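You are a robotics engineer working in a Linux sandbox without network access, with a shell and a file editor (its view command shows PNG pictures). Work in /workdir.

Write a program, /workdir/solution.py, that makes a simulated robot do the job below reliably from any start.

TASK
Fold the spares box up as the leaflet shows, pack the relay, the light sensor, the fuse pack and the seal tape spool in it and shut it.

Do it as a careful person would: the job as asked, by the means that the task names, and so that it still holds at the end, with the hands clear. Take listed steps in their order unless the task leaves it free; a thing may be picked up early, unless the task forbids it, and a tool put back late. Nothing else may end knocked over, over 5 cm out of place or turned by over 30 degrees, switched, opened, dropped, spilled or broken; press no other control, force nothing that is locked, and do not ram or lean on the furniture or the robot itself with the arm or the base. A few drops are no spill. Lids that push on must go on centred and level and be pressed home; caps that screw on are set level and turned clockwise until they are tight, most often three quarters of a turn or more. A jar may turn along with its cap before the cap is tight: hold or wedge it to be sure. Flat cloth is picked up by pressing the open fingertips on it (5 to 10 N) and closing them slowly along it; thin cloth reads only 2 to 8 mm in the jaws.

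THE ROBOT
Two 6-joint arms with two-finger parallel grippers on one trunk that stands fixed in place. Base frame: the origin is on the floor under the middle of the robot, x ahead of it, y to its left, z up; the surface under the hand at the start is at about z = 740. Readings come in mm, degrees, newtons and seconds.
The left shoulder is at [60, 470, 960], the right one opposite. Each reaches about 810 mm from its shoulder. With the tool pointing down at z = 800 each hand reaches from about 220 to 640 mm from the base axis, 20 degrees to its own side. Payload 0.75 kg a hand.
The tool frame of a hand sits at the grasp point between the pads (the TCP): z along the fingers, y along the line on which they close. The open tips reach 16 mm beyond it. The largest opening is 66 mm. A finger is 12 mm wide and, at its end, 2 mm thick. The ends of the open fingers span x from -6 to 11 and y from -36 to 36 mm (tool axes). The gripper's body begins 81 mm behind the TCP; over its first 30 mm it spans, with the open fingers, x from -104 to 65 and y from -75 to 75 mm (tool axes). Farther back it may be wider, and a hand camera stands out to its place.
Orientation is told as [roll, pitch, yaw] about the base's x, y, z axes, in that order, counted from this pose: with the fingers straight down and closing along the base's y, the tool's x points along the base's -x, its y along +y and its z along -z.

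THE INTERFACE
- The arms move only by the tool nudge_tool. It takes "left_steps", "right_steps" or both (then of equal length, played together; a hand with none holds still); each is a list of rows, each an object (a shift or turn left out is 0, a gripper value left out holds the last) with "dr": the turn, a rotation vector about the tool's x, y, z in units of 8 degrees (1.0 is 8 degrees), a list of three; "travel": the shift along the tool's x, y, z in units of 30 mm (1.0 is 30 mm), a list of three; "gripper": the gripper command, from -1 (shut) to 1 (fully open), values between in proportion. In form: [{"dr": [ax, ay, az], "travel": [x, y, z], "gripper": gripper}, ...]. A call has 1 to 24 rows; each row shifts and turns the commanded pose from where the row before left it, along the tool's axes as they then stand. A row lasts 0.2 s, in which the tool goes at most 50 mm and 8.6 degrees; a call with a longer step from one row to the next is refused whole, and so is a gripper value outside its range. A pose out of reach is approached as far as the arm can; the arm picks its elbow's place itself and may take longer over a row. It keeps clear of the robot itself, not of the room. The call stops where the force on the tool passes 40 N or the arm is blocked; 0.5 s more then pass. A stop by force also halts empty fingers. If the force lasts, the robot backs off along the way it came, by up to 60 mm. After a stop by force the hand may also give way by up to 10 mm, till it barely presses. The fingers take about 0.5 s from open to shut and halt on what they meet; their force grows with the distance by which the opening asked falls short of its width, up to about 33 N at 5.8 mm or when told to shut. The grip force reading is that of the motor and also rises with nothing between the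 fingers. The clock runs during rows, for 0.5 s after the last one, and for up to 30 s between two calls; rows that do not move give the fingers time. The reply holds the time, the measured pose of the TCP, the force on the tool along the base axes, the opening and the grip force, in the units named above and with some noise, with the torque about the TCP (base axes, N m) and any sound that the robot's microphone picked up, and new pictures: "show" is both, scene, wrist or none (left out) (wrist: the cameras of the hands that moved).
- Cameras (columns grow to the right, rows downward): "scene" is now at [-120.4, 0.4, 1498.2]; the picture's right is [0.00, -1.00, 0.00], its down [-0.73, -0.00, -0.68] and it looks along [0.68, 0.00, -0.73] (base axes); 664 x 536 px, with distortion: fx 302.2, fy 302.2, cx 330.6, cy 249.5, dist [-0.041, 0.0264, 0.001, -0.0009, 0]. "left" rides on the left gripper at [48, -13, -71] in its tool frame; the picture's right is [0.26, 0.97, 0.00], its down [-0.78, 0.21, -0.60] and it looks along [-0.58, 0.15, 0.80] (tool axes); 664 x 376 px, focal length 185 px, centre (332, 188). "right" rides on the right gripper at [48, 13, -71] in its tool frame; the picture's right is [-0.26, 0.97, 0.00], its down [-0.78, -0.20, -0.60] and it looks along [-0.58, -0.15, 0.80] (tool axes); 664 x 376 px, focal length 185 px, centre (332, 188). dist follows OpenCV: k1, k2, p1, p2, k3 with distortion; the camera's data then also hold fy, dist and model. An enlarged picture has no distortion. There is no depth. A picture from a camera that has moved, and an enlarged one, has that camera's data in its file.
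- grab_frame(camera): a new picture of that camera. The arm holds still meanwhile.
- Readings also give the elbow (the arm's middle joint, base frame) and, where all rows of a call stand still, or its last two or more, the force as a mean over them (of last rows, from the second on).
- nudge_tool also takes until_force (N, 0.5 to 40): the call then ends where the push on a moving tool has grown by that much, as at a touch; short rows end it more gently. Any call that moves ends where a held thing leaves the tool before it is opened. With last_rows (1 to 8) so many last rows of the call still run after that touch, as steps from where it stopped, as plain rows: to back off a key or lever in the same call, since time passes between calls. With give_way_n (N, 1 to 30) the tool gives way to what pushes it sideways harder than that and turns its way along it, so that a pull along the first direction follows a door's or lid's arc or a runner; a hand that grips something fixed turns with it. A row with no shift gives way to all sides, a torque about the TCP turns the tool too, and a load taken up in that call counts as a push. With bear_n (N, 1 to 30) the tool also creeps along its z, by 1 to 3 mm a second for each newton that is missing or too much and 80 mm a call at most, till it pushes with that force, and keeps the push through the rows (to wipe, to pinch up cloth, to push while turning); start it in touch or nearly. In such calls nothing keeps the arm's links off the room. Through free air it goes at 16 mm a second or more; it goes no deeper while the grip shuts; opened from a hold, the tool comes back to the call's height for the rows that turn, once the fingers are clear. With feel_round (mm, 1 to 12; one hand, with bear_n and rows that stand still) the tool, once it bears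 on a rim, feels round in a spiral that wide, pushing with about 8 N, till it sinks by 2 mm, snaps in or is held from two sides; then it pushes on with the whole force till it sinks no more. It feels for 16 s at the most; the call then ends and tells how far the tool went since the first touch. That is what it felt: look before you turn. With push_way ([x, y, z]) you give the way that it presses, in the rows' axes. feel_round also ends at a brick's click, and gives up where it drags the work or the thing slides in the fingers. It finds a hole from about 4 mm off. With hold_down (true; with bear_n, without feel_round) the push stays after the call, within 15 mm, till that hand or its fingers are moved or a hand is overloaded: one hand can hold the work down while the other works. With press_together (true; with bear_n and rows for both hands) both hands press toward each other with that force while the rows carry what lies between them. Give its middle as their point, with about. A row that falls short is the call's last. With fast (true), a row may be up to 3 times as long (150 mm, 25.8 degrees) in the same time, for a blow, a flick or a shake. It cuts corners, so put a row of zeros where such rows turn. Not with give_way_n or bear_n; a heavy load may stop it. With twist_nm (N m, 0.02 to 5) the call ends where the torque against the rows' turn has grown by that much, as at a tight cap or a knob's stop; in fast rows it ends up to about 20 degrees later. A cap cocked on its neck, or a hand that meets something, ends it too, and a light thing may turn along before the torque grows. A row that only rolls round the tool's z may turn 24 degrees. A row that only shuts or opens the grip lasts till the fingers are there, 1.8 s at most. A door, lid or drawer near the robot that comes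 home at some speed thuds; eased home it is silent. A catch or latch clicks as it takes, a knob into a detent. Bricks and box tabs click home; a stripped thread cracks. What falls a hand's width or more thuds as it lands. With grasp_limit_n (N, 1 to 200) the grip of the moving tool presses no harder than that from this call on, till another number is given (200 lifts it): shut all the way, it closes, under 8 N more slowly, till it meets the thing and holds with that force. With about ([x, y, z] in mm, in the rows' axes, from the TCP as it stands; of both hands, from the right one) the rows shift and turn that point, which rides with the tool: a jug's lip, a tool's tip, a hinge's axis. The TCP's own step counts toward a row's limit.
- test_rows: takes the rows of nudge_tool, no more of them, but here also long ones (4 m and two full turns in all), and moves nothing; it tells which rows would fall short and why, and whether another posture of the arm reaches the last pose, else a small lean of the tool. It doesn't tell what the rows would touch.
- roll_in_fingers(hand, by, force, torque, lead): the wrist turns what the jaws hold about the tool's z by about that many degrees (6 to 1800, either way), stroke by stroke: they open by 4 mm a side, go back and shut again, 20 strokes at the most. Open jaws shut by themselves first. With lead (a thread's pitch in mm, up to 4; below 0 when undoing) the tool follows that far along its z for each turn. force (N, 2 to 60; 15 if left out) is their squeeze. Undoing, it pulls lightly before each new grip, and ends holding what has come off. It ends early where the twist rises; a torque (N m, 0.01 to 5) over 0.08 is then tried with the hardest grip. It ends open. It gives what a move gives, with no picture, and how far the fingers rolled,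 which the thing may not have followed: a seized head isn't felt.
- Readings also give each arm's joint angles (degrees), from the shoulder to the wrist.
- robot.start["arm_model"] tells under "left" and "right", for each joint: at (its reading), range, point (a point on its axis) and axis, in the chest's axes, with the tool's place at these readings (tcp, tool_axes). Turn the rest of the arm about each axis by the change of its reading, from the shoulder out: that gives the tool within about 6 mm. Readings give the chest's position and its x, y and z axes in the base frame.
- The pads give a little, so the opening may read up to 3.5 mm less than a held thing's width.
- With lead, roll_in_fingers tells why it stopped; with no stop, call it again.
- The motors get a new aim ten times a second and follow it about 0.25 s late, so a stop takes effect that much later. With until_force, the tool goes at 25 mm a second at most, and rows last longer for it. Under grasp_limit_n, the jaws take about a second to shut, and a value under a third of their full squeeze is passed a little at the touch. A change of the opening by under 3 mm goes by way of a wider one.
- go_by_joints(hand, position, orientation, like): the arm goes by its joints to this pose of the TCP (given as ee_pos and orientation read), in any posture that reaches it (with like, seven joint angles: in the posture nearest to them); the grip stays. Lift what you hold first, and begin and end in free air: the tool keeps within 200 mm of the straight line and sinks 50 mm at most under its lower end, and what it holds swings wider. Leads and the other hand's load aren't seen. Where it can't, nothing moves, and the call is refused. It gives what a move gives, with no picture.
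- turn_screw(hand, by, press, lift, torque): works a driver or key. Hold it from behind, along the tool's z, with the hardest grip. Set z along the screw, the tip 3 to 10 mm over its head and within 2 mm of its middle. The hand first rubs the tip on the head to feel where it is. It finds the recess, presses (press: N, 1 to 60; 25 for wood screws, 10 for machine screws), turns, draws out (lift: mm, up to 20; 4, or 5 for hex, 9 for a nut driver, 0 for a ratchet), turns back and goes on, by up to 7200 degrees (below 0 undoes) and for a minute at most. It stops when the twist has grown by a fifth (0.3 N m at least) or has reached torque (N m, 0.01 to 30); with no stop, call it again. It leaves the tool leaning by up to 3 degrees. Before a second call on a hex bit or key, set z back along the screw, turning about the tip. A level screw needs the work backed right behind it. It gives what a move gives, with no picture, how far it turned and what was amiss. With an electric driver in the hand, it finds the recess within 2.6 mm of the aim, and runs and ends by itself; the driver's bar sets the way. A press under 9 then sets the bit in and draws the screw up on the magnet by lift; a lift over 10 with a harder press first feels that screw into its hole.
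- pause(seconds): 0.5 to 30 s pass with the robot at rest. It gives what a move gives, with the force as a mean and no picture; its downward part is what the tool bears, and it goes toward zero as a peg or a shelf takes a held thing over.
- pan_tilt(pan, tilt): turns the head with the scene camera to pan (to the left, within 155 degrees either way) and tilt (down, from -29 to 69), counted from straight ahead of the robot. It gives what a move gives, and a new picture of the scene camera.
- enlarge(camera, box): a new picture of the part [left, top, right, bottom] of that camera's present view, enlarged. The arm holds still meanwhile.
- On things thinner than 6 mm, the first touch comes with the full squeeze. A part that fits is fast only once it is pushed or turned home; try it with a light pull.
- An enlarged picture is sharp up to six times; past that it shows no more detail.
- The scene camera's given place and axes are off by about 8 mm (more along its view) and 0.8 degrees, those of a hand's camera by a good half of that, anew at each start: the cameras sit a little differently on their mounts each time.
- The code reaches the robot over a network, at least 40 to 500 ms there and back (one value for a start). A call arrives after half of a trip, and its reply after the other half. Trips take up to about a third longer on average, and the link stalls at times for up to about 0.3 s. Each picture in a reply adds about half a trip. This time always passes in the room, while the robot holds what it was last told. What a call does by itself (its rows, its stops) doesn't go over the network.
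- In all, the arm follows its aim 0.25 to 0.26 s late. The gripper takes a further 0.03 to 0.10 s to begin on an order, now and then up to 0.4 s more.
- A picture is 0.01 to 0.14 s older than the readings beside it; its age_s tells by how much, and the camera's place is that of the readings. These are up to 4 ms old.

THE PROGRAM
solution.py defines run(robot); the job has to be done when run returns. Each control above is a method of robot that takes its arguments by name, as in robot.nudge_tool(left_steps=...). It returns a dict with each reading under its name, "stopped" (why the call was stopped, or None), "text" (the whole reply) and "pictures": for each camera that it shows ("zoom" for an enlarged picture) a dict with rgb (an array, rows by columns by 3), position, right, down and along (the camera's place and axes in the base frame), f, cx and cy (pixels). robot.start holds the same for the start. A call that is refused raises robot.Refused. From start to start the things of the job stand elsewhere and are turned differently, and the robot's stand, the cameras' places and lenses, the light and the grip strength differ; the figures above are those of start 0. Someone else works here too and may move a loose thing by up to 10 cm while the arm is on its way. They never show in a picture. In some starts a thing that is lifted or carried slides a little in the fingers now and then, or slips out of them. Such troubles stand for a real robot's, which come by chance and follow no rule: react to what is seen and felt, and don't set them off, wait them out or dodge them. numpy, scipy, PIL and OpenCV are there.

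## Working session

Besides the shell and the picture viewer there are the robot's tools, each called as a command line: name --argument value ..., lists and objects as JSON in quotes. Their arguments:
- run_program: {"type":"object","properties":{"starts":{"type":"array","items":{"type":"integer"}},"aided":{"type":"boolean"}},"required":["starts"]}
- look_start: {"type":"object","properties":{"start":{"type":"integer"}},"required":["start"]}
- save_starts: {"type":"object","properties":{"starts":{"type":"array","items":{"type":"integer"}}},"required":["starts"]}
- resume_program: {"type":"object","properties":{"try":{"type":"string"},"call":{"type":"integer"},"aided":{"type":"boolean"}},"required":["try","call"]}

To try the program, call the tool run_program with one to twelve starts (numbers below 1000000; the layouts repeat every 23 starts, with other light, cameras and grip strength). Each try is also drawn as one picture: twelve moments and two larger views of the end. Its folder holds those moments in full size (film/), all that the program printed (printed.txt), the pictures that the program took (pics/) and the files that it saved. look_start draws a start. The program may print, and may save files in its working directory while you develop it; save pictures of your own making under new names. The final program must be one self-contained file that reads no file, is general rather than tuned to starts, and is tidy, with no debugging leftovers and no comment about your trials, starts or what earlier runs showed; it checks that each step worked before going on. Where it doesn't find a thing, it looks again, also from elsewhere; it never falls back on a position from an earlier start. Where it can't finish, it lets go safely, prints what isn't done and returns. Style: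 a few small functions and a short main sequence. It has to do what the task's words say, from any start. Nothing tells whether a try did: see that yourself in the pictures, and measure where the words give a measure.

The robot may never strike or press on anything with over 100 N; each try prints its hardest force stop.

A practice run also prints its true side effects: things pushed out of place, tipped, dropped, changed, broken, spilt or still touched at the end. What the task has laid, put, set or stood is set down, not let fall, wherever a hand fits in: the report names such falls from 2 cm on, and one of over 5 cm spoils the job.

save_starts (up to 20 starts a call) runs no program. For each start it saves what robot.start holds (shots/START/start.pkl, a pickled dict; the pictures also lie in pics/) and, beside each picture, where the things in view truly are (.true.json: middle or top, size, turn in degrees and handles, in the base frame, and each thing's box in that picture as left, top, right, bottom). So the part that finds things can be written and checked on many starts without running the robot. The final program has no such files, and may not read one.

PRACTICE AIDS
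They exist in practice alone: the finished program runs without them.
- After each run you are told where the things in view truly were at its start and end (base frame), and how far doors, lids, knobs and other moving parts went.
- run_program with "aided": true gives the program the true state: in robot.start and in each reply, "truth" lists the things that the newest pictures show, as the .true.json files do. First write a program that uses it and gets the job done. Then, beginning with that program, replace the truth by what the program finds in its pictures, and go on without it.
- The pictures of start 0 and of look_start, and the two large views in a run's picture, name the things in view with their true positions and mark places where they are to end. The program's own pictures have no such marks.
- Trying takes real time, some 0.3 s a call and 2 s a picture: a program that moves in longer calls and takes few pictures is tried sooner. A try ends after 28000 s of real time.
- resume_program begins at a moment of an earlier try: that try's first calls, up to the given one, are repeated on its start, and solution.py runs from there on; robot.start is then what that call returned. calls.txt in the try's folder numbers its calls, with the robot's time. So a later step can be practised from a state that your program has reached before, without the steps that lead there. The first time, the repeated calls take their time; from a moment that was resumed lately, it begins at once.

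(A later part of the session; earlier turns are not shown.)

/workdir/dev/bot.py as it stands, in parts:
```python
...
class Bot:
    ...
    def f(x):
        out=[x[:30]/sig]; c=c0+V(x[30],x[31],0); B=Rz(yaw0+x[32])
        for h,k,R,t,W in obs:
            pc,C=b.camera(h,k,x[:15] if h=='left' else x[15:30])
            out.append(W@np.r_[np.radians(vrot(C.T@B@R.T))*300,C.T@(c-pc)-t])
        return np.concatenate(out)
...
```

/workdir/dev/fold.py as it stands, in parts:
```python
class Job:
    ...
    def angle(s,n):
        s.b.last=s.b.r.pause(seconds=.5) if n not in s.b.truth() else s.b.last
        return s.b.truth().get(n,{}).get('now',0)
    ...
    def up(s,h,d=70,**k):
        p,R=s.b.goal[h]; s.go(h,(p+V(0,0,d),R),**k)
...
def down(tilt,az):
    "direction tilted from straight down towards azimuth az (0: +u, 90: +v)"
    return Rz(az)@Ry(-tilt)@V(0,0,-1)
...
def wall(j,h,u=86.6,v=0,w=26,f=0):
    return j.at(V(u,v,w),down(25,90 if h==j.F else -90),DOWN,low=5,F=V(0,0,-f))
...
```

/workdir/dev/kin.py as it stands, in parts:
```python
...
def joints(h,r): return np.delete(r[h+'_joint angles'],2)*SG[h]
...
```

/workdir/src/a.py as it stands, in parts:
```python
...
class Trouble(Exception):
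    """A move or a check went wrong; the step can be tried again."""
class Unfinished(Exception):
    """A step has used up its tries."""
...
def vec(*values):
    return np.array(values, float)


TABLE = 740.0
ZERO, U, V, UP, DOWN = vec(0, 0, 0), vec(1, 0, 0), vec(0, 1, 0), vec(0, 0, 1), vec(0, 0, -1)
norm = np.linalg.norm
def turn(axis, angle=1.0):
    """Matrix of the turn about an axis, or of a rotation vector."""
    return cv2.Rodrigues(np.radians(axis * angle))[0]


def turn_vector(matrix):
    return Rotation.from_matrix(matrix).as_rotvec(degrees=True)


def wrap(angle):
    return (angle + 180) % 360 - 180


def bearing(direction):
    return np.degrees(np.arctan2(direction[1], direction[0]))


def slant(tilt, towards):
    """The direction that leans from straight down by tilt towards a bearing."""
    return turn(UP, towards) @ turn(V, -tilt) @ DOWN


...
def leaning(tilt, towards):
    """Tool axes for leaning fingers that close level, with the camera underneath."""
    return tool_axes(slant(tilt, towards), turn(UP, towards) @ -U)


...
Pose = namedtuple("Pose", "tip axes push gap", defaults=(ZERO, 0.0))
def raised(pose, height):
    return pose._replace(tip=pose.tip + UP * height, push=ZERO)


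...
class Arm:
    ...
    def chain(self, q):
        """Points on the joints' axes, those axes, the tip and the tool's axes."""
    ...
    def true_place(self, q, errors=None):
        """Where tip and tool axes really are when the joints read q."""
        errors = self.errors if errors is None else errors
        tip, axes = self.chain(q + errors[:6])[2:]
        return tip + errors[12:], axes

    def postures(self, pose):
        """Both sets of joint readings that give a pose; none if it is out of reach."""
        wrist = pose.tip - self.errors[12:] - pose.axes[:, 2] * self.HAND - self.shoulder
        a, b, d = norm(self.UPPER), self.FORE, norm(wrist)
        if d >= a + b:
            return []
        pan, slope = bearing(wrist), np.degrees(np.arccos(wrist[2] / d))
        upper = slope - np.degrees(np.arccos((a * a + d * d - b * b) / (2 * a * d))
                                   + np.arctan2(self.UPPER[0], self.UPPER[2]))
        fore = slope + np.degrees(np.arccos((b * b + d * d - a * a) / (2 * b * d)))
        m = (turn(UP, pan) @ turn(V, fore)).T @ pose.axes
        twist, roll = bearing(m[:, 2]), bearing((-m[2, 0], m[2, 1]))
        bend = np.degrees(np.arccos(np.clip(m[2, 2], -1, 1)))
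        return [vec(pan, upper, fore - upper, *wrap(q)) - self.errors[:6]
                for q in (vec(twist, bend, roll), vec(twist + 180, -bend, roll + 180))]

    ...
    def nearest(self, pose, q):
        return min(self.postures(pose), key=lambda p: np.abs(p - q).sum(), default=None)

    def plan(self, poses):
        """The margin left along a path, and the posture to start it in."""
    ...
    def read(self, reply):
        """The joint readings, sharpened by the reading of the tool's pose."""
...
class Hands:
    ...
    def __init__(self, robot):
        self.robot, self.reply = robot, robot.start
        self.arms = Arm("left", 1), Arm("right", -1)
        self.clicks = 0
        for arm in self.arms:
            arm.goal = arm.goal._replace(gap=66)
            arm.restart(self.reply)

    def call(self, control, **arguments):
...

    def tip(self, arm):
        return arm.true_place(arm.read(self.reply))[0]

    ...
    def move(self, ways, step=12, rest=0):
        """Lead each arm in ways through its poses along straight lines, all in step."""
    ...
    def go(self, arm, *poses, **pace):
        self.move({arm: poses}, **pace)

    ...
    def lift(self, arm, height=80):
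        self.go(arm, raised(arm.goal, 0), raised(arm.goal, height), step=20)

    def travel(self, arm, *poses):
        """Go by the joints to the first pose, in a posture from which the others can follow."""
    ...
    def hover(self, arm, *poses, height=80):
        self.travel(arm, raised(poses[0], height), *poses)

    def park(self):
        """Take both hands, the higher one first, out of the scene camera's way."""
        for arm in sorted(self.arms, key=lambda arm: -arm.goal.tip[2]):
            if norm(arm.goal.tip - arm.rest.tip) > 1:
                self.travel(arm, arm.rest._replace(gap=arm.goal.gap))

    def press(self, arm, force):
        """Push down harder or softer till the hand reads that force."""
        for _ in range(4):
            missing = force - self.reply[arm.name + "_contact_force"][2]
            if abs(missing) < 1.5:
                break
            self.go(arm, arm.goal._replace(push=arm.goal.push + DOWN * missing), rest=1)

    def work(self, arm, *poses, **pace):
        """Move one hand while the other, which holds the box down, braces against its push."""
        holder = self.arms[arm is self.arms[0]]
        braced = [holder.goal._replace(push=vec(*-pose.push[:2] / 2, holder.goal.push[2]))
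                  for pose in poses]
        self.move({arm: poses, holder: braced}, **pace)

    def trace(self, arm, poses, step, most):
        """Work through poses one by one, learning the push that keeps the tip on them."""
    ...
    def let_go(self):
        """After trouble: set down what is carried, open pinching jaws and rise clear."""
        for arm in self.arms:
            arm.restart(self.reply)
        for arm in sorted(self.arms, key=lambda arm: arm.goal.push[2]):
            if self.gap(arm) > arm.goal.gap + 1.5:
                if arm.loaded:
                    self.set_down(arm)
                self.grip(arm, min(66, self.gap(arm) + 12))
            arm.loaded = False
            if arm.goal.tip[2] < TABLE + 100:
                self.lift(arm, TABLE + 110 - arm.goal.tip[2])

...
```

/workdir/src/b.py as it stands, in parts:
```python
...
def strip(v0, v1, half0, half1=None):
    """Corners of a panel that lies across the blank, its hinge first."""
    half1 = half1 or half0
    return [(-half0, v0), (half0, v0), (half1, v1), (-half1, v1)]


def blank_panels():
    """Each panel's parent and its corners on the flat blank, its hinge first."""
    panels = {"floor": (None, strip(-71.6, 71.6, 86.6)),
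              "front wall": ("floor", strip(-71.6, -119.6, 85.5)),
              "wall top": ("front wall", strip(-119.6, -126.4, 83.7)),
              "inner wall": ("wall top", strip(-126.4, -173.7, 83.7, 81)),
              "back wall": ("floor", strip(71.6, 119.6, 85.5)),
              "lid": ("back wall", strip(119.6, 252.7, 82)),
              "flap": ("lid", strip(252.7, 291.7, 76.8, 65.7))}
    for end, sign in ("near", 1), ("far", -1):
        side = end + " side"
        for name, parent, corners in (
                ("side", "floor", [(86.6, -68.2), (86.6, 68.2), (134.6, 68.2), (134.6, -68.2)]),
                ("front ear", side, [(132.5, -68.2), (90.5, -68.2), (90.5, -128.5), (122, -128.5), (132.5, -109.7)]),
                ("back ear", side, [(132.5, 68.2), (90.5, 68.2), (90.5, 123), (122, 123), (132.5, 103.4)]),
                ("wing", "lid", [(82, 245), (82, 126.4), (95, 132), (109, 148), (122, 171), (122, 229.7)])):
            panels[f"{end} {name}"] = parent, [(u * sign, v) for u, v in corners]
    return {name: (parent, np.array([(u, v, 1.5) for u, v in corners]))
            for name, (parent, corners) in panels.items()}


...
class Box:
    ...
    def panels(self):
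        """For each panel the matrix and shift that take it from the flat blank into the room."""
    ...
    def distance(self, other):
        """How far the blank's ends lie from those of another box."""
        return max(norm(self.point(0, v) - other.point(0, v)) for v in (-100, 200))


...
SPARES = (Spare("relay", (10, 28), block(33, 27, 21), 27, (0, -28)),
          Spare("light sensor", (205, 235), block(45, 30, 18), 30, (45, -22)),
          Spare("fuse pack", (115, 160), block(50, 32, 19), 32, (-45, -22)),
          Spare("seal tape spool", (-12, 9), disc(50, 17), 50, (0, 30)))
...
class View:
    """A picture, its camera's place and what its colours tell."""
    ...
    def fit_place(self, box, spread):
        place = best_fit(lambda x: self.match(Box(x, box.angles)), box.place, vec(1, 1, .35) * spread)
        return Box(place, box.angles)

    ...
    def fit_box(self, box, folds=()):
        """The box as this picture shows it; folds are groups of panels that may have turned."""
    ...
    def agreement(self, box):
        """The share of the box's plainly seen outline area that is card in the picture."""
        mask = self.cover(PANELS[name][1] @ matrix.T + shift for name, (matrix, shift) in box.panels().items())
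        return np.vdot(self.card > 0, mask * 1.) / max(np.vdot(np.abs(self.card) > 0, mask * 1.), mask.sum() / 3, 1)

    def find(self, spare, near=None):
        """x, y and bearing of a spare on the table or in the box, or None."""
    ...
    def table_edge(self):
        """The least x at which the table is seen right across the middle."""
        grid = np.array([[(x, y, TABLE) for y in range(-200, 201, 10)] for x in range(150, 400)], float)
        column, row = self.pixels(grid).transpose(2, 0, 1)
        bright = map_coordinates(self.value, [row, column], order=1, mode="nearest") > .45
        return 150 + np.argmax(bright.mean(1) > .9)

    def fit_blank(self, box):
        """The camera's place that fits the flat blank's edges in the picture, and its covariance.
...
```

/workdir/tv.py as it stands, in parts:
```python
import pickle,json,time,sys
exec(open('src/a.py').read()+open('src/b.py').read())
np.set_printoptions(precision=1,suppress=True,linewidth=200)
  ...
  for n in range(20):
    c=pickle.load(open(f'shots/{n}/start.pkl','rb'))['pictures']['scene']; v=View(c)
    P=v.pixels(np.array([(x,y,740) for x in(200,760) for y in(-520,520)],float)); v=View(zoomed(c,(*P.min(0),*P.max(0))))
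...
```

```bash
cd /workdir/src && cat > c.py <<'E'
class Job(Hands):
    """The hands, together with what the cameras have shown."""

    def __init__(self, robot):
        super().__init__(robot)
        self.wide = View(robot.start["pictures"]["scene"])
        self.camera = self.box = self.table_edge = None

    @property
    def front(self):
        """The arm on the side of the front wall."""
        return self.arms[int(self.box.place[2] > 0)]

    @property
    def back(self):
        return self.other(self.front)

    def inward(self, arm):
        """The sign of v in which an arm reaches across the box."""
        return 1 if arm is self.front else -1

    def scene(self, points):
        """An enlarged view of the scene camera that takes in some points."""
        pixels = self.wide.pixels(np.array(points, float))
        size = np.tile(self.wide.card.shape[::-1], 2)
        box = np.clip(np.r_[pixels.min(0), pixels.max(0)], 0, size - 1)
        return View(self.robot.enlarge(camera="scene", box=[int(b) for b in box])["pictures"]["zoom"], self.camera)

    def overview(self):
        return self.scene([(x, y, TABLE) for x in (170, 780) for y in (-520, 520)])

    def close_up(self):
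        ends = [matrix @ PANELS[name][1].mean(0) + shift for name, (matrix, shift) in self.box.panels().items()]
        return self.scene([end + vec(x, y, 0) for end in ends for x in (-85, 85) for y in (-85, 85)])

    def wrist(self, arm):
        """A view of a hand's camera, with the joint readings and the camera's place on the tool."""
        self.call("pause", seconds=.5)
        view, q = View(self.robot.grab_frame(camera=arm.name)["pictures"][arm.name]), arm.read(self.reply)
        tip, axes = arm.chain(q)[2:]
        mount = axes.T @ (view.position - tip), axes.T @ view.axes
        view.position, view.axes = arm.camera(q, mount)
        return view, q, mount

    def search(self):
        """Find the box anywhere on the table."""
        view = self.overview()
        guesses = ([Box((430, 0, way + d)) for way in (-90, 90) for d in (-30, 0, 30)] if self.box is None else
                   [Box(self.box.place + (0, y, 0), self.box.angles) for y in (-90, 0, 90)])
        self.box = max((view.fit_place(box, 40) for box in guesses), key=view.match)
        return view

    def look(self, *folds):
        """Measure the box and some of its folds; returns how far it lies from where it was thought."""
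        before = self.box
        for _ in range(3):
            view, guess = self.close_up(), self.box
            self.box = view.fit_box(guess, [[names] if isinstance(names, str) else names for names in folds])
            if view.agreement(self.box) < .85:
                self.search()
            elif self.box.distance(guess) < 30:
                return self.box.distance(before)
        raise Trouble("the box is not where it can be made out")

    def approach(self, arm, path, height=80):
        """Hover over the first pose of path(), and follow the box if it has moved meanwhile."""
        for _ in range(3):
            self.hover(arm, *path(), height=height)
            if self.look() < 10:
                return
        raise Trouble("the box does not lie still")

    def attempt(self, what, act, done, tries=5):
        """Do a step till its check holds."""
        for _ in range(tries):
            try:
                self.recover_from(what, act)
                self.park()
                if done():
                    return
                print(f"{what}: not yet")
            except Trouble as why:
                print(f"{what}: {why}")
                self.recover_from(what, self.let_go)
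        raise Unfinished(what)

    def recover_from(self, what, act):
        try:
            act()
        except Trouble as why:
            print(f"{what}: {why}")
            self.let_go()


# ---------------------------------------------------------------- calibration

# Bearing, tilt and roll of the hand, and how far it stands back from and above the blank's middle.
SURVEY = ((50, 10, 0, 90, 190), (10, 25, 0, 90, 150), (95, 25, 0, 100, 130), (60, 25, -90, 20, 140),
          (100, 40, -60, 90, 110), (50, 25, 70, 60, 150), (20, 35, 110, 60, 110), (50, 40, 150, 110, 110),
          (60, 30, 0, 130, 90))


def survey(job, arm):
    """Views of the flat blank from many postures of one arm."""
    for towards, tilt, roll, back, height in SURVEY:
        axes = leaning(tilt, -arm.side * towards) @ turn(UP, -arm.side * roll)
        sight = axes @ vec(-.15, arm.side * .1, 1)
        tip = job.box.point(0, 50, height) - turn(UP, bearing(sight)) @ U * back
        for share in np.arange(0, .5, .03):
            pose = Pose(tip + (arm.shoulder - tip) * (share, share, 0), axes, ZERO, 66)
            room, q = arm.plan([pose])
            if room > 8 and q[2] > 30 and q[4] > 0:
                job.travel(arm, pose)
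                yield (arm, *job.wrist(arm))
                break
    job.park()


def fit_arms(job, shots):
    """Fit the arms' errors, and the blank's place, to the views of the blank."""
    seen = []
    for arm, view, q, mount in shots:
        view.position, view.axes = arm.camera(q, mount)
        fit = view.fit_blank(job.box)
        if fit:
            seen.append((arm, q, mount, fit[0], np.linalg.cholesky(np.linalg.inv(.3 * (fit[1] + np.eye(6)))).T))
    if min(sum(shot[0] is arm for shot in seen) for arm in job.arms) < 4:
        raise Trouble("the hands' cameras do not make out the blank")
    spread = np.tile(vec(1, 1, 1, 3, 2, 3, 4, 4, 4, .4, .4, .4, 2, 2, 2), 2)

    def with_blank(x, position, axes):
        return job.box.origin + vec(x[30], x[31], 0) + turn(UP, x[32]) @ (position - job.box.origin), turn(UP, x[32]) @ axes

    def misses(x):
        found = [x[:30] / spread]
        for arm, q, mount, camera, weights in seen:
            position, axes = with_blank(x, *camera)
            model_position, model_axes = arm.camera(q, mount, x[:15] if arm.side > 0 else x[15:30])
            found.append(weights @ np.r_[axes.T @ (model_position - position),
                                         np.radians(turn_vector(axes.T @ model_axes)) * 300])
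        return np.concatenate(found)

    x = least_squares(misses, np.zeros(33), loss="soft_l1").x
    job.arms[0].errors, job.arms[1].errors = x[:15], x[15:30]
    job.camera = with_blank(x, *job.camera)
    job.box = Box(job.box.place + x[30:])


def calibrate(job):
    """Use the flat blank as a target to bring the scene camera and both arms into one frame."""
    def act():
        job.park()
        job.search()
        job.look()
        fit = job.close_up().fit_blank(job.box)
        if fit is None:
            raise Trouble("the scene camera does not make out the blank")
        job.camera = fit[0]
        shots = [shot for arm in job.arms for shot in survey(job, arm)]
        if job.look() > 3:
            raise Trouble("the blank has been moved")
        for _ in range(2):
            fit_arms(job, shots)
        job.table_edge = job.overview().table_edge()

    job.attempt("finding the blank", act, lambda: job.table_edge is not None)


# ---------------------------------------------------------------- holding and sliding the box

def holding_pose(job, arm, u, v, tilt, w=3, force=0):
    return job.box.pose((u, v, w), slant(tilt, 90 * job.inward(arm)), push=DOWN * force)


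def hold(job, arm, u, v, tilt, force=26):
    """Press the box down on the table with the shut fingertips."""
    spot = partial(holding_pose, job, arm, u, v, tilt)
    job.approach(arm, lambda: [spot()])
    job.go(arm, spot(12), step=20)
    job.go(arm, spot(4), spot(3, .6 * force), step=5)
    job.press(arm, force)
    if job.look() > 12:
        raise Trouble("the box has moved under the hand")


def side_grip(job, arm, sign, v, box=None, w=26, gap=0, force=0):
    """The pose in which the jaws straddle a standing side."""
    return (box or job.box).pose((86.6 * sign, v, w), slant(25, 90 * job.inward(arm)), push=DOWN * force, gap=gap, edge=5)


def rim_grip(job, box=None, w=31, gap=0, force=0, back=0):
    """The pose in which the jaws straddle the front wall from the robot's side, clear of the lid's way."""
    z = slant(50, 180)
    return (box or job.box).pose(vec(48, -68.2, w) - z * back, z, push=DOWN * force, gap=gap, edge=5)


def take_wall(job, arm, grip, gap=44):
    job.approach(arm, lambda: [grip(gap=gap)], height=60)
    job.go(arm, grip(gap=gap))
    if job.grip(arm, 0) < .5:
        raise Trouble("the jaws have missed the wall")


def slide(job, x, y):
    """Take the box by a standing wall and slide it to x, y, square to the robot."""
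    def goal():
        return Box((x, y, 90 * np.sign(job.box.place[2])), job.box.angles)

    def act():
        if job.box.angles["inner wall"] > 80:
            grips = [(job.front, partial(rim_grip, job), 31)]
        else:
            grips = [(arm, partial(side_grip, job, arm, sign, -25 * job.inward(arm)), 26) for arm in job.arms
                     for end, sign in ENDS if job.box.angles[end + " side"] > 70]
        arm, grip, w = max(grips, key=lambda g: g[0].plan([raised(g[1](), 60), g[1](), g[1](box=goal())])[0])
        take_wall(job, arm, grip)
        job.go(arm, grip(w=w + 3), grip(box=goal(), w=w + 3), grip(box=goal(), w=w - 1))
        job.box = goal()
        job.grip(arm, 44)
        job.lift(arm, 70)

    def done():
        job.look()
        return job.box.distance(goal()) < 12

    if job.box.distance(goal()) > 10:
        job.attempt("sliding the box", act, done)


# ---------------------------------------------------------------- creasing flat panels

ENDS = ("near", 1), ("far", -1)

# A panel, the arm that folds it, a point on its hinge, the way to its edge and its width; the way
# the fingers lean along the hinge, by how much, and outwards; the angle to which it is overbent,
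# and for how many seconds; and u, v and tilt of the other hand's hold.
Crease = namedtuple("Crease", "panel arm hinge out width along lean splay top wait spot")


def edge_pose(job, fold, angle, lift=0, squeeze=0, away=0, w=0, inset=0, deep=0):
    """The pose in which the inner face of the outer finger meets a panel's edge at some angle."""
    axes, tipped = np.stack([fold.out, fold.along, UP], 1), turn(V, -angle)
    point = (vec(away, 0, 1.5 + w) + tipped @ vec(fold.width - inset, 0, -1.5)
             + deep * vec(-np.sin(np.radians(fold.splay)), 0, -1))
    return job.box.pose(fold.hinge + axes @ point, axes @ turn(V, fold.splay) @ slant(fold.lean, 90), -fold.along,
                        axes @ tipped @ vec(-squeeze, 0, lift), 66, fold.out)


def pry(job, fold):
    """Lift a flat panel by friction on its cut edge, so that it stays a little off the table."""
    arm, edge = fold.arm, partial(edge_pose, job, fold)
    for squeeze in 11, 12.5, 14, 14:
        job.go(arm, edge(0, away=6, w=10), step=20)
        job.go(arm, edge(0, away=5, w=2), edge(0, -1, away=5), step=3)
        w = np.clip(job.tip(arm)[2] - arm.goal.tip[2], -2, 2)
        job.work(arm, edge(0, away=4, w=w), edge(0, 0, 3, w=w), edge(0, 0, squeeze, w=w), step=2, rest=1)
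        start = job.tip(arm) - arm.goal.tip
        job.work(arm, edge(0, .5, squeeze, w=w + 2), step=1)
        job.work(arm, *[edge(20 * k, 5 * k, squeeze) for k in (.4, .7, 1)], step=3, rest=4)
        slip = (start - job.tip(arm) + arm.goal.tip) @ job.box.axes @ fold.out
        job.work(arm, edge(20, 2.5, 2), edge(20, away=8), step=5)
        if slip < 5:
            return
    raise Trouble("the edge does not lift")


def crease(job, fold):
    """Get under a panel and overbend it, so that it springs back to about upright."""
    arm, edge = fold.arm, partial(edge_pose, job, fold)
    hold(job, job.other(arm), *fold.spot)
    job.hover(arm, edge(0, away=5), edge(fold.top))
    if job.box.angles[fold.panel] < 15:
        pry(job, fold)
    job.go(arm, edge(0, away=5, w=1.5), step=5)
    job.work(arm, edge(0, -1, away=4), edge(0, -1, 5, away=-1), edge(12, 3, 7, deep=3), edge(24, 5, 7, deep=4),
             edge(36, 5, 4, deep=6), step=4)
    angles = [a for a in (75, 95, 115, 130, 142, 152) if a < fold.top] + [fold.top] * 2
    job.trace(arm, [edge(55, 4, 2, deep=10)] + [edge(a, 4 + max(0, a - 120) / 9, inset=10) for a in angles], 6, 15)
    job.call("pause", seconds=fold.wait)
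    job.work(arm, *[edge(fold.top - d, lift, inset=10) for d, lift in ((15, 4), (40, 2), (60, 0))], edge(fold.top / 2 - 5, away=8))
    job.lift(arm, 70)
    job.lift(job.other(arm))


def room_for(job, fold):
    """Degrees of joint travel, or half millimetres of room on the table, that a crease leaves."""
    start, spot = edge_pose(job, fold, 0, away=5), holding_pose(job, job.other(fold.arm), *fold.spot)
    rail = [(start.tip + start.axes @ vec(0, y, -112))[0] for y in (-75, 75)]
    edge = job.box.point(*fold.hinge + fold.out * fold.width)[0]
    return min(fold.arm.plan([raised(start, 80), start, edge_pose(job, fold, fold.top)])[0],
               job.other(fold.arm).plan([raised(spot, 80), spot])[0],
               (min(rail) - 215) / 2, (625 - max(rail)) / 2, (edge - job.table_edge) / 2)


def side_creases(job, ends):
    """The ways to crease some sides, the preferred ones first."""
    for shift in 10, 40:
        for arm in job.front, job.back:
            way = job.inward(arm)
            for end, sign in ends:
                for lean in (30, 42)[::sign]:
                    yield Crease(end + " side", arm, vec(86.6 * sign, -35 * way, 0), U * sign, 48, V * way,
                                 lean, 9, 160, 8, (0, shift * way, 42))


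def fold_side(job, ends):
    """Stand up the handiest one of some sides; returns the other end."""
    def act():
        crease(job, max(side_creases(job, ends), key=lambda fold: min(room_for(job, fold), 8)))

    def done():
        job.look(end + " side", end + " front ear", end + " back ear")
        return job.box.angles[end + " side"] > 80

    first = max(side_creases(job, ends), key=lambda fold: min(room_for(job, fold), 8))
    ends = [(end, sign)] = [(end, sign) for end, sign in ends if first.panel.startswith(end)]
    job.attempt(f"folding the {end} side", act, done)
    return ENDS[sign > 0]


def fold_lid_panel(job, fold, least):
    def done():
        job.look(fold.panel)
        return job.box.angles[fold.panel] > least

    job.attempt("folding the " + fold.panel, partial(crease, job, fold), done)


# ---------------------------------------------------------------- ears and front wall

def fold_ear(job, end, sign, way):
    """Turn in the ear of the near or far side at the front (way 1) or the back (way -1)."""
    arm, name = (job.front, end + " front ear") if way > 0 else (job.back, end + " back ear")
    mirror = vec(sign, way, 1)

    def pad(angle, force=0, radius=42, away=0):
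        hand = turn(UP, -np.clip(angle, 0, 90))
        ear = turn(UP, -angle)
        point = vec(86.6, -68.2, 15) + ear @ vec(1.5 + 6 * abs((hand.T @ ear)[1, 0]) + away, -radius, 0)
        z = turn(V, np.interp(angle, (0, 90, 140), (8, 0, -20))) @ slant(27, 90)
        return job.box.pose(mirror * point, mirror * z, mirror * (hand @ -V), mirror * (ear @ -U * force), 50,
                            mirror * (hand @ U), edge=5)

    def act():
        hold(job, job.other(arm), -32 * sign, *((35, 38) if way > 0 else (-15, 32)), force=20)
        start = pad(-40, radius=38, away=8)
        job.hover(arm, start, pad(45), pad(90), pad(162), height=60)
        job.go(arm, start, step=15)
        job.work(arm, pad(-10, 1), pad(20, 2), pad(50, 2))
        job.trace(arm, [pad(a, 2.5) for a in (80, 105, 130, 150, 162, 162)], 10, 7)
        job.call("pause", seconds=4)
        job.work(arm, pad(140, 1), pad(115), pad(95), pad(90, away=10))
        job.lift(arm, 70)
        job.lift(job.other(arm))

    def done():
        job.look(name, end + " side")
        return job.box.angles[name] > 78

    job.attempt("turning in the " + name, act, done)


def under_front(job, angle, lift=0, radius=84, w=0, gap=0, u=0):
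    """The pose of the finger under the strip that makes the front wall, raised by some angle."""
    tipped = turn(U, -angle)
    return job.box.pose(vec(u, -71.6, 1.5 + w) + tipped @ vec(0, -radius, -4), slant(np.interp(angle, (0, 90), (35, 25)), 90),
                        U, tipped @ UP * lift, gap, V)


def over_front(job, angle, gap, force):
    """The pose of the finger that rolls the inner wall over the top of the standing front wall."""
    tipped = turn(U, -angle)
    point = (vec(0, -71.6, 49.5) + turn(U, -min(angle * .8, 90)) @ UP * 6.8
             + tipped @ vec(0, -1.5 - 2 * max(0, tipped[2, 2]), 32))
    return job.box.pose(point, slant(np.interp(angle, (30, 90, 120), (25, 5, 0)), 90), U, tipped @ V * force, gap, V, edge=5)


def start_front(job):
    """Lift the box by a side, get a finger under the front strip and bend it up a little."""
    arm, holder = job.front, job.back
    side, under = partial(side_grip, job, holder, 1, -20), partial(under_front, job, u=55)

    def act():
        take_wall(job, holder, side)
        job.hover(arm, under(0, radius=125, w=12), under(45), height=60)
        job.go(arm, under(0, radius=125, w=12), step=15)
        job.go(holder, side(w=62), step=8)
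        job.go(arm, under(0, radius=86, w=12), step=8)
        job.move({arm: [under(18, 1)], holder: [side(force=6)]}, step=5)
        job.move({arm: [under(32, 3), under(45, 3)], holder: [side(force=8)] * 2}, step=6, rest=4)
        job.move({arm: [under(30), under(15), under(0, radius=92, w=8)], holder: [side(force=2)] * 3}, step=10)
        job.go(arm, under(0, radius=125, w=8))
        job.grip(holder, 40)
        job.lift(holder, 70)
        job.lift(arm)

    def done():
        job.look("front wall")
        return job.box.angles["front wall"] > 9

    job.attempt("raising the front wall", act, done)


def roll_front(job):
    """Raise the front wall, roll it over the ears and press its tabs into their slots."""
    arm, under, over = job.front, partial(under_front, job), partial(over_front, job)

    def astride(w, force=0, v=-68.2, gap=0):
        return job.box.pose((0, v, w), DOWN, U, DOWN * force, gap)

    def act():
        hold(job, job.back, 0, 36, 43)
        job.hover(arm, under(0, radius=125, w=8), under(85), astride(10), height=60)
        job.go(arm, under(0, radius=125, w=8), under(0, radius=92, w=8))
        job.work(arm, under(15, 1), under(30, 2), under(45, 2), step=10)
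        job.work(arm, under(65, 2, gap=50), step=6)
        job.trace(arm, [under(85, 2, gap=50), over(25, 50, 3), over(50, 50, 4), over(70, 50, 5), over(90, 50, 6)], 8, 15)
        job.trace(arm, [over(105, 46, 7), over(120, 39, 7), over(135, 33, 5)], 8, 10)
        job.work(arm, astride(14, 3, -62, 33), step=5)
        job.grip(arm, 0)
        job.work(arm, astride(10, 6), step=5, rest=3)
        job.grip(arm, 24)
        job.go(arm, astride(6, 3, gap=24))
        job.grip(arm, 0)
        job.grip(arm, 24)
        job.go(arm, astride(70, 0, -72, 24), astride(60, 0, -67))
        for force in 5, 12, 20:
            job.go(arm, astride(52, force, -66.5), rest=2)
        job.lift(arm, 60)
        job.lift(job.back)

    def done():
        job.look(("front wall", "wall top", "inner wall"), "front wall")
        return job.clicks > 0 and job.box.angles["front wall"] > 82

    job.clicks = 0
    job.attempt("locking the front wall", act, done)
    job.box.angles.update(dict.fromkeys(("front wall", "wall top", "inner wall", "near front ear", "far front ear"), 90.))


# ---------------------------------------------------------------- packing

def locate(job, spare):
    """Where a spare lies; the hands' cameras look for it if the scene camera does not see it."""
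    place = job.overview().find(spare)
    for arm in job.arms:
        for x, y in (330, 330), (520, 330), (420, 120):
            if place is None:
                job.travel(arm, Pose(vec(x, y * arm.side, TABLE + 170), leaning(0, -30 * arm.side), ZERO, 66))
                place = job.wrist(arm)[0].find(spare)
                job.park()
    if place is None:
        raise Trouble("it is not to be seen")
    return place


def carrying_path(job, arm, spare, place, tilt, towards, skew):
    """The poses from a spare on the table to its place in the box, low but for crossing the wall."""
    axes = turn(turn(UP, towards) @ U, skew) @ leaning(tilt, towards)
    pick = Pose(vec(*place[:2], TABLE + 8) - axes @ U * 5, axes)
    (u, v), way = spare.slot, job.inward(arm)

    def over(v, w):
        return job.box.pose((u, v, w), slant(tilt, 90 * way), edge=5)

    if (pick.tip - job.box.origin) @ job.box.axes[:, 1] * way > -120:
        return [pick, raised(pick, 62), over(v, 70), over(v, 10)]
    return [pick, raised(pick, 32), over(-135 * way, 40), over(-125 * way, 70), over(v, 70), over(v, 10)]


def choose_grasp(job, spare, place):
    """The arm, and its tilt, bearing and skew, that leave most room in the joints."""
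    def merit(grasp):
        path = carrying_path(job, grasp[0], spare, place, *grasp[1:])
        return min(grasp[0].plan([raised(path[0], 70)] + path)[0], 10) - abs(grasp[3]) / 2 - abs(grasp[1] - 20) / 10

    arm = job.arms[int(place[1] < job.box.place[1])]
    bearings = np.arange(0, 120, 30) * -arm.side if spare.width == 50 else (place[2], place[2] + 180)
    return max(((arm, tilt, towards, skew) for tilt in (20, 10, 30) for towards in bearings
                for skew in (0, -8, 8, -16, 16)), key=merit)


def pack(job, spare):
    """Pick up a spare and set it down in its place in the box."""
    def act():
        place = locate(job, spare)
        for _ in range(4):
            arm, *grasp = choose_grasp(job, spare, place)
            path = carrying_path(job, arm, spare, place, *grasp)
            job.hover(arm, path[0]._replace(gap=66), *path, height=70)
            before, place = place, job.wrist(arm)[0].find(spare, near=place)
            if place is None:
                raise Trouble("the hand's camera does not see it")
            if norm(place[:2] - before[:2]) < 12 and (spare.width == 50 or abs(wrap(2 * (place[2] - before[2]))) < 40):
                break
        if spare.width != 50:
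            grasp[1] += wrap(2 * (place[2] - grasp[1])) / 2
        path = carrying_path(job, arm, spare, place, *grasp)
        job.go(arm, raised(path[0], 35)._replace(gap=66), path[0]._replace(gap=66))
        width = job.grip(arm, 0)
        if width < 15:
            raise Trouble("the jaws have missed it")
        arm.loaded = True
        job.go(arm, *path[1:-1], step=15)
        job.go(arm, path[-1], step=8, rest=2)
        job.grip(arm, min(66, width + 10))
        arm.loaded = False
        job.lift(arm, 80)

    def done():
        job.look()
        return is_packed(job, spare)

    job.attempt("packing the " + spare.name, act, done)


def is_packed(job, spare):
    place = job.scene([job.box.point(u, v) for u in (-150, 120) for v in (-130, 130)]).find(spare)
    if place is None:
        return False
    u, v, _ = (vec(*place[:2], 0) - job.box.origin) @ job.box.axes
    return abs(u) < 68 and abs(v) < 50


# ---------------------------------------------------------------- the lid

def on_lid(point, wall, lid=0):
    """Where a point of the flat lid gets to when the back wall and the lid are turned up."""
    hinge, height = vec(0, 71.6, 1.5), V * 48
    return hinge + turn(U, wall) @ (height + turn(U, lid) @ (point - hinge - height))


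def take_rim(job):
    take_wall(job, job.front, partial(rim_grip, job))
    job.go(job.front, rim_grip(job, force=10))


def start_lid(job):
    """Lift the lid by a wing, so that it stays a little off the table."""
    arm = job.back

    def wing(angle, gap=0):
        return job.box.pose(on_lid(vec(82, 195, 22), angle), turn(U, .9 * angle) @ slant(35, -90), V, gap=gap, edge=5)

    def act():
        take_rim(job)
        job.hover(arm, wing(0, 44), wing(55), height=60)
        job.go(arm, wing(0, 44))
        job.grip(arm, 0)
        job.go(arm, wing(15), wing(30), wing(45), wing(55), step=10, rest=5)
        job.go(arm, wing(40), wing(30), step=10)
        for hand in arm, job.front:
            job.grip(hand, 44)
            job.lift(hand)

    def done():
        job.look("back wall")
        return job.box.angles["back wall"] > 9

    job.attempt("raising the back wall", act, done)


def shut(job):
    """Push the lid up and over, tuck its flap in behind the front wall and press it down."""
    arm, front = job.back, job.front

    def push(wall, lid, radius=100, force=0, away=0):
        return job.box.pose(on_lid(vec(0, 119.6 + radius, -1.5 - away), wall, lid), slant(40, -90),
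                            push=turn(U, wall + lid) @ UP * force)

    def tuck(v, w, force=0):
        return job.box.pose((0, v, w), slant(55, 90), push=V * force, edge=-1)

    def act():
        take_rim(job)
        job.hover(arm, push(7, 0, 195), push(20, 0, 118), push(90, 0), push(90, 90))
        job.go(arm, push(7, 0, 195), push(7, 0, 118), push(20, 0, 118))
        job.go(arm, push(40, 0, 120, 1), push(60, 0, 118, 1), push(80, 0, 110, 1), push(90, 0, force=2))
        job.go(arm, push(90, 15, force=3), *[push(90, lid, force=2) for lid in (30, 45, 55)], step=8)
        job.grip(front, 22)
        job.go(front, rim_grip(job, gap=22, back=60), step=10)
        job.travel(front, tuck(-140, 100), tuck(-100, 68), tuck(-54, 67), tuck(-74, 40))
        job.go(front, tuck(-100, 68))
        job.go(arm, push(90, 66, force=2), step=5)
        job.go(front, tuck(-70, 67), tuck(-54, 67, 2), step=5)
        job.go(arm, push(86, 76, force=2), push(86, 81, force=2), step=5)
        job.go(front, tuck(-95, 67), tuck(-95, 40), tuck(-74, 40), step=10)
        job.go(arm, push(90, 84, force=3), push(90, 90, force=3), push(90, 90, force=8), step=5, rest=2)
        job.call("pause", seconds=5)
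        job.go(front, tuck(-100, 45), tuck(-130, 130), step=20)
        job.lift(arm, 90)
        job.box.angles.update({"back wall": 90., "lid": 90.})

    def done():
        job.call("pause", seconds=5)
        job.look(("back wall", "lid"), "lid", "back wall")
        return job.box.angles["back wall"] + job.box.angles["lid"] > 175

    job.attempt("shutting the lid", act, done)


# ---------------------------------------------------------------- the job

def folding_y(job):
    """A y for the box at which its front strip, and if possible its lid, are clear of the spares."""
    view, way = job.overview(), job.front.side
    places = [view.find(spare) for spare in SPARES]
    ys = [place[1] * way for place in places if place is not None and abs(place[0] - 405) < 150]
    least, most = [y + 322 for y in ys if y < 0], [y - 232 for y in ys if y > 0]
    return way * np.clip(min([max([15] + least)] + most), -20, 50)


def fold_tray(job):
    y = folding_y(job)
    end, sign = fold_side(job, ENDS)
    slide(job, max(405, job.table_edge + 150) if end == "near" else 405, y)
    fold_side(job, [(end, sign)])
    slide(job, 405, y)
    for way in 1, -1:
        for end, sign in ENDS:
            fold_ear(job, end, sign, way)
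    slide(job, 405, y)
    start_front(job)
    roll_front(job)


def fold_lid(job):
    y = 150 * job.front.side
    for end, sign in ENDS:
        slide(job, max(415, job.table_edge + 138) if end == "near" else 415, y)
        fold_lid_panel(job, Crease(end + " wing", job.back, vec(82 * sign, 205, 0), U * sign, 40, -V, 38, 12, 160, 8, (0, 150, 42)), 87)
    fold_lid_panel(job, Crease("flap", job.back, vec(35, 252.7, 0), V, 39, -U, 22, 12, 135, 2, (-25, 150, 45)), 68)
    slide(job, 410, 10 * job.front.side)
    start_lid(job)


def run(robot):
    job = Job(robot)
    try:
        calibrate(job)
        fold_tray(job)
        for spare in SPARES:
            pack(job, spare)
        fold_lid(job)
        shut(job)
        print("The box is folded, packed and shut.")
    except (Unfinished, Trouble) as why:
        print(f"Not done: {why}, and the steps after it.")
E
python3 - <<'E'
s=open('/workdir/src/a.py').read()
s=s.replace('''    def postures(self, pose):''','''    def camera(self, q, mount, errors=None):
        """Where the hand's camera really is, and its axes, from its nominal place on the tool."""
        errors = self.errors if errors is None else errors
        tip, axes = self.true_place(q, errors)
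        return tip + axes @ (mount[0] + errors[6:9]), axes @ turn(errors[9:12]) @ mount[1]

    def postures(self, pose):''')
s=s.replace('''    def tip(self, arm):''','''    def other(self, arm):
        return self.arms[arm is self.arms[0]]

    def tip(self, arm):''')
s=s.replace("holder = self.arms[arm is self.arms[0]]","holder = self.other(arm)")
s=s.replace("for arm in sorted(self.arms, key=lambda arm: arm.goal.push[2]):","for arm in self.arms:")
open('/workdir/src/a.py','w').write(s)
E
```

```text
(no output)
```

```bash
cd /workdir && cat > mock.py <<'E'
import sys,pickle,traceback,copy,types
src=''.join(open(f'src/{k}.py').read() for k in 'abc'); exec(src)
np.set_printoptions(precision=0,suppress=True,linewidth=200)
Arm.GIVE=Arm.GIVE*0; Arm.lag=lambda s,q:np.zeros(6)
EDGE={17:315,13:269,15:267,10:263,11:258,14:258}
def body(a,q,gap):
    P,_,p,R=a.chain(q); g=gap/2
    S=[(5,s*(g+1),0,0) for s in(1,-1)]+[(x,s*(g+10),-51,10) for s in(1,-1) for x in(-8,14)]+[(0,y,-112,16) for y in(-59,-30,0,30,59)]+[(-83,0,-116,22),(-50,0,-135,15),(48,-13*a.side,-90,12),(0,0,-150,32),(0,0,-190,30)]
    S=np.array(S,float); C=p+S[:,:3]@R.T
    return np.r_[C,[P[3]+(P[2]-P[3])*t for t in(0,.2,.4)]],np.r_[S[:,3],35,30,30]
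class Fake:
    class Refused(Exception): pass
    def __init__(s):
        s.A={'left':Arm('left',1),'right':Arm('right',-1)}; s.q={h:a.postures(a.rest)[0] for h,a in s.A.items()}; s.cmd={h:a.chain(s.q[h])[2:] for h,a in s.A.items()}
        s.gap={h:66 for h in s.A}; s.t=0; s.seen=set(); s.start=s.rd(); s.what=''; s.out=[]; s.n=0
    def rd(s):
        r=dict(t=s.t,stopped=None,text='click',pictures={'scene':None})
        for h,a in s.A.items():
            p,R=a.chain(s.q[h])[2:]; r.update({h+'_ee_pos':p-R@a.TIP,h+'_orientation':Rotation.from_matrix(R@a.UPRIGHT).as_euler('xyz',degrees=True),h+'_joint angles':np.insert(s.q[h]*a.signs,2,0),h+'_contact_force':np.zeros(3),h+'_finger_gap':max(s.gap[h],20)})
        return r
    def warn(s,k,t):
        if (s.what,k) not in s.seen: s.out.append(f'[{s.what}: {k} {t}]')
        s.seen.add((s.what,k))
    def check(s):
        Bd={h:body(a,s.q[h],s.gap[h]) for h,a in s.A.items()}
        for h in s.A:
            C,r=Bd[h]
            if (C[2:,2]-r[2:]).min()<744: s.warn(h+' table',int((C[2:,2]-r[2:]).min()))
            m=(C[:,2]-r<835)&(C[:,0]-r<210)
            if m.any(): s.warn(h+' platform',C[m][0])
            m=(C[:,0]+r>615)&(abs(C[:,1])<260)
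            if m.any(): s.warn(h+' far',C[m][0])
        d=np.linalg.norm(Bd['left'][0][:,None]-Bd['right'][0],axis=2)-Bd['left'][1][:,None]-Bd['right'][1]
        if d.min()<5: s.warn('hands',(int(d.min()),*map(int,np.unravel_index(d.argmin(),d.shape))))
    def nudge_tool(s,**k):
        rows={h:k[h+'_steps'] for h in s.A if h+'_steps' in k}; s.n+=1
        for i in range(len(next(iter(rows.values())))):
            for h in rows:
                a=s.A[h]; w=rows[h][i]; p,R=s.cmd[h]; tr=vec(*w.get('travel',(0,0,0)))*30; dr=vec(*w.get('dr',(0,0,0)))*8
                if norm(tr)>50 or norm(dr)>8.6: s.warn('row',(tr,dr))
                Q=R@turn(dr); s.cmd[h]=(p-R@a.TIP+R@tr+Q@a.TIP,Q); q=a.nearest(Pose(*s.cmd[h]),s.q[h])
                if q is None: s.warn('reach',s.cmd[h][0])
                else: s.q[h]=q
                if 'gripper' in w: s.gap[h]=33*(w['gripper']+1)
            s.t+=.2; s.check()
        s.t+=.8; return s.rd()
    def go_by_joints(s,hand,position,orientation,like):
        a=s.A[hand]; R=Rotation.from_euler('xyz',orientation,degrees=True).as_matrix()@a.UPRIGHT; s.cmd[hand]=(vec(*position)+R@a.TIP,R); q0=s.q[hand]; q=a.nearest(Pose(*s.cmd[hand]),np.delete(like,2)*a.signs); s.n+=1
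        for t in np.linspace(0,1,9): s.q[hand]=q0+(q-q0)*t; s.check()
        s.t+=4; return s.rd()
    def pause(s,seconds): s.t+=seconds; return s.rd()
class View:
    def __init__(s,*a): pass
    def find(s,spare,near=None): return vec(*LAY[spare.name])
Job.look=lambda s,*a:0; Job.overview=lambda s:View(); Job.wrist=lambda s,a:(View(),0,0); Job.press=lambda *a:0
def att(s,what,act,done,tries=0):
    s.robot.what=what
    try: act(); s.park()
    except Trouble as e:
        s.robot.out.append(f'[FAIL {what}: {e} {[src.split(chr(10))[t.lineno-1].strip()[:50] for t in traceback.extract_tb(e.__traceback__) if t.filename=="<string>"][:2]}]'); s.let_go(); s.park()
    for n in PANELS:
        if what.endswith(n) and 'rais' not in what: s.box.angles[n]=90
Job.attempt=att
_cr=crease
def crease(job,f):
    if 'side' in f.panel: job.robot.out.append(f'{f.panel[0]}{"F" if f.arm is job.front else "K"}{f.lean}/{abs(f.spot[1])}:{room_for(job,f):.0f}@{job.box.place[:2]}')
    _cr(job,f)
def calibrate(job):
    x,y,a=LAY['spares box']; job.box=Box((x,y,wrap(a+90))); job.table_edge=EDGE.get(N,245); job.robot.what='cal'
    job.robot.out.append(str([len(list(survey(job,a))) for a in job.arms]))
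_cg=choose_grasp
def choose_grasp(*a):
    g=_cg(*a)
    if (g[1],g[3])!=(20,0): a[0].robot.out.append(f'{a[1].name[:4]}{g[1]},{g[3]}')
    return g
import builtins; out=print
for N in eval(sys.argv[1]):
    LAY=pickle.load(open('lay.pkl','rb'))[N]; f=Fake(); builtins.print=lambda *a:0
    run(f); out(N,f.n,int(f.t),' '.join(f.out))
E
time python3 mock.py "[19]"
```

```text
19 372 912 [8, 8] nF30/10:10@[421.  35.] fF42/10:9@[405.  15.] rela10,0 fuse30,16 [shutting the lid: left platform [219.  65. 834.]]
real	0m7.806s
user	0m7.509s
sys	0m0.184s
```

```bash
cd /workdir && (python3 mock.py "range(10)" > /tmp/m1 & python3 mock.py "range(10,19)" > /tmp/m2; wait; cat /tmp/m1 /tmp/m2 | sed 's/\[shutting the lid: [a-z]* platform [^]]*\]\]//' | cut -c1-420)
```

```text
0 374 917 [8, 8] nF30/10:15@[466. -14.] fK42/10:9@[405. -14.] 
1 373 919 [9, 8] nF30/10:13@[460. -54.] fF42/10:9@[405.  15.] [packing the relay: left far [ 615.  249. 1013.]] fuse30,0 [packing the fuse pack: right far [ 600. -260.  924.]] 
2 371 910 [8, 8] nF30/10:13@[457.  67.] fF42/10:9@[405.  15.] fuse30,0 
3 373 914 [8, 8] fK42/10:9@[408. -30.] nK42/10:-3@[405. -15.] [folding the near side: left platform [225.  87. 835.]] ligh30,0 [packing the light sensor: left far [ 603.  247. 1079.]] fuse10,0 
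4 346 851 [9, 7] nF30/40:-25@[431. -57.] [FAIL folding the near side: the right arm does not reach ['crease(job, max(side_creases(job, ends), key=lambd', 'hold(job, job.other(arm), *fold.spot)']] fF42/10:9@[405.  15.] [packing the relay: left far [599. 233. 957.]] fuse30,0 [packing the fuse pack: right far [ 595. -253.  924.]] 
5 372 911 [8, 8] nF30/10:11@[423.  49.] fF42/10:9@[405.  15.] rela10,0 [packing the relay: left platform [213. 262. 843.]] fuse30,16 
6 353 876 [9, 9] nF42/10:-1@[ 439. -125.] [FAIL folding the near side: the left arm does not reach ['crease(job, max(side_creases(job, ends), key=lambd', 'job.hover(arm, edge(0, away=5), edge(fold.top))']] fF42/10:9@[405.  15.] rela10,0 fuse30,0 
7 373 910 [8, 7] fF42/10:12@[415. -57.] nK42/10:-3@[405.  15.] [folding the near side: right platform [225. -87. 835.]] fuse30,0 
8 372 911 [8, 8] nK30/10:4@[437.  13.] fF42/10:9@[405.  15.] fuse30,0 [packing the seal tape spool: right far [ 597. -259.  919.]] 
9 372 913 [8, 8] nF30/10:11@[469.  86.] fF42/10:9@[405.  15.] [packing the light sensor: left far [ 612.  254. 1069.]] fuse30,0 
10 372 911 [8, 8] fF42/10:8@[433. -15.] nK42/10:1@[413. -19.] 
11 369 903 [8, 6] nF30/10:12@[414.   5.] fF42/10:9@[405.  15.] ligh20,-8 [packing the light sensor: left far [625. 236. 864.]] fuse30,0 [packing the seal tape spool: right far [ 616. -260.  870.]] 
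12 374 913 [8, 8] fF42/10:11@[407.  50.] nK42/10:-3@[405.  15.] [folding the near side: right platform [225. -87. 835.]] rela10,0 fuse30,0 
13 371 908 [7, 8] nF30/10:8@[413.  71.] fF42/10:12@[405.  49.] fuse30,8 
14 372 910 [8, 8] nF42/10:9@[441.  60.] fF42/10:9@[405.  15.] rela10,0 
15 380 928 [8, 7] fF42/10:11@[408. -40.] nK42/10:3@[417.  14.] 
16 371 909 [8, 8] nF30/10:10@[453.  89.] fF42/10:10@[405.  28.] fuse30,0 
17 382 935 [8, 8] nK30/10:10@[448.  21.] fF42/10:9@[405.  15.] fuse30,16 [packing the fuse pack: right far [ 595. -246. 1077.]] [packing the seal tape spool: right far [ 606. -248.  925.]] 
18 371 910 [9, 6] nF30/10:12@[ 378. -135.] fF42/10:12@[405. -50.] rela30,0 [packing the light sensor: left far [600. 240. 999.]] [packing the fuse pack: right far [ 599. -252. 1066.]] 
```

```bash
cd /workdir && python3 - <<'E'
s=open('src/c.py').read()
s=s.replace('''def holding_pose(job, arm, u, v, tilt, w=3, force=0):
    return job.box.pose((u, v, w), slant(tilt, 90 * job.inward(arm)), push=DOWN * force)


def hold(job, arm, u, v, tilt, force=26):
    """Press the box down on the table with the shut fingertips."""
    spot = partial(holding_pose, job, arm, u, v, tilt)
    job.approach(arm, lambda: [spot()])
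    job.go(arm, spot(12), step=20)
    job.go(arm, spot(4), spot(3, .6 * force), step=5)
''','''def holding_pose(job, arm, u, v, tilt, swing=0, w=3, force=0):
    return job.box.pose((u, v, w), slant(tilt, (90 + swing) * job.inward(arm)), push=DOWN * force)


def hold(job, arm, *spot, force=26):
    """Press the box down on the table with the shut fingertips."""
    pose = partial(holding_pose, job, arm, *spot)
    job.approach(arm, lambda: [pose()])
    job.go(arm, pose(w=12), step=20)
    job.go(arm, pose(w=4), pose(force=.6 * force), step=5)
''')
s=s.replace('''    for shift in 10, 40:
''','''    for shift, swing in (10, 0), (10, -25), (10, 25), (40, 0):
''').replace("(0, shift * way, 42))","(0, shift * way, 42, swing))").replace("and u, v and tilt of the other","and u, v, tilt and swing of the other")
s=s.replace("max(405, job.table_edge + 150)","max(430, job.table_edge + 150)")
s=s.replace("for tilt in (20, 10, 30)","for tilt in (20, 10, 25)")
s=s.replace("(u, v), way = spare.slot, job.inward(arm)","u, v, way = spare.slot[0] * job.front.side, spare.slot[1], job.inward(arm)")
open('src/c.py','w').write(s)
s=open('src/b.py').read()
s=s.replace("30, (45, -22))","30, (-45, -22))").replace("32, (-45, -22))","32, (45, -22))")
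open('src/b.py','w').write(s)
s=open('mock.py').read()
s=s.replace("{abs(f.spot[1])}:","{abs(f.spot[1])}/{f.spot[3]}:").replace("m=(C[:,0]+r>615)&(abs(C[:,1])<260)","m=(C[:,0]+r>615+(C[:,2]-760)*.25)&(abs(C[:,1])-r<220)").replace("m=(C[:,2]-r<835)&(C[:,0]-r<210)","m=(C[:,2]-r<835)&(C[:,0]-r<200)")
open('mock.py','w').write(s)
E
cat > mk2.sh <<'E'
#!/bin/bash
cd /workdir; python3 mock.py "range(10)" > /tmp/m1 & python3 mock.py "range(10,20)" > /tmp/m2; wait; cat /tmp/m1 /tmp/m2 | cut -c1-330
E
chmod +x mk2.sh; ./mk2.sh
```

```text
0 374 917 [8, 8] nF30/10/0:15@[466. -14.] fK42/10/0:9@[405. -14.]
1 373 919 [9, 8] nF30/10/0:13@[460. -54.] fF42/10/0:9@[405.  15.]
2 371 910 [8, 8] nF30/10/0:13@[457.  67.] fF42/10/0:9@[405.  15.]
3 382 934 [8, 8] fK42/10/0:9@[408. -30.] nF42/10/0:10@[430. -15.] ligh25,0 [packing the light sensor: left far [644. 224. 860.]] fuse10,0
4 372 912 [9, 7] nF30/10/-25:8@[431. -57.] fF42/10/0:9@[405.  15.]
5 372 910 [8, 8] nF30/10/0:11@[423.  49.] fF42/10/0:9@[405.  15.] rela10,0 fuse10,0
6 353 877 [9, 9] nF42/10/0:-1@[ 439. -125.] [FAIL folding the near side: the left arm does not reach ['crease(job, max(side_creases(job, ends), key=lambd', 'job.hover(arm, edge(0, away=5), edge(fold.top))']] fF42/10/0:9@[405.  15.] rela10,0
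7 379 926 [8, 7] fF42/10/0:12@[415. -57.] nF42/10/0:10@[430.  15.]
8 371 909 [8, 8] nF30/10/-25:15@[437.  13.] fF42/10/0:9@[405.  15.]
9 372 915 [8, 8] nF30/10/0:11@[469.  86.] fF42/10/0:9@[405.  15.]
10 378 926 [8, 8] fF42/10/0:8@[433. -15.] nF30/10/0:9@[430. -19.]
11 369 905 [8, 6] nF30/10/0:12@[414.   5.] fF42/10/0:9@[405.  15.] ligh20,-8 [packing the light sensor: left far [641. 225. 866.]]
12 380 929 [8, 8] fF42/10/0:11@[407.  50.] nF42/10/0:10@[430.  15.] rela10,0
13 370 905 [7, 8] nF30/10/0:8@[413.  71.] fF42/10/0:12@[405.  49.] fuse20,-8
14 372 910 [8, 8] nF42/10/0:9@[441.  60.] fF42/10/0:9@[405.  15.] rela10,0
15 378 924 [8, 7] fF42/10/0:11@[408. -40.] nF42/10/0:10@[430.  14.] fuse10,0
16 372 912 [8, 8] nF30/10/0:10@[453.  89.] fF42/10/0:10@[405.  28.]
17 381 933 [8, 8] nK30/10/0:10@[448.  21.] fF42/10/0:9@[405.  15.] fuse25,16 [packing the fuse pack: right far [ 667. -215.  818.]]
18 371 911 [9, 6] nF30/10/0:12@[ 378. -135.] fF42/10/0:12@[405. -50.] rela25,0
19 372 911 [8, 8] nF30/10/0:10@[421.  35.] fF42/10/0:9@[405.  15.] rela10,0 fuse10,0
```

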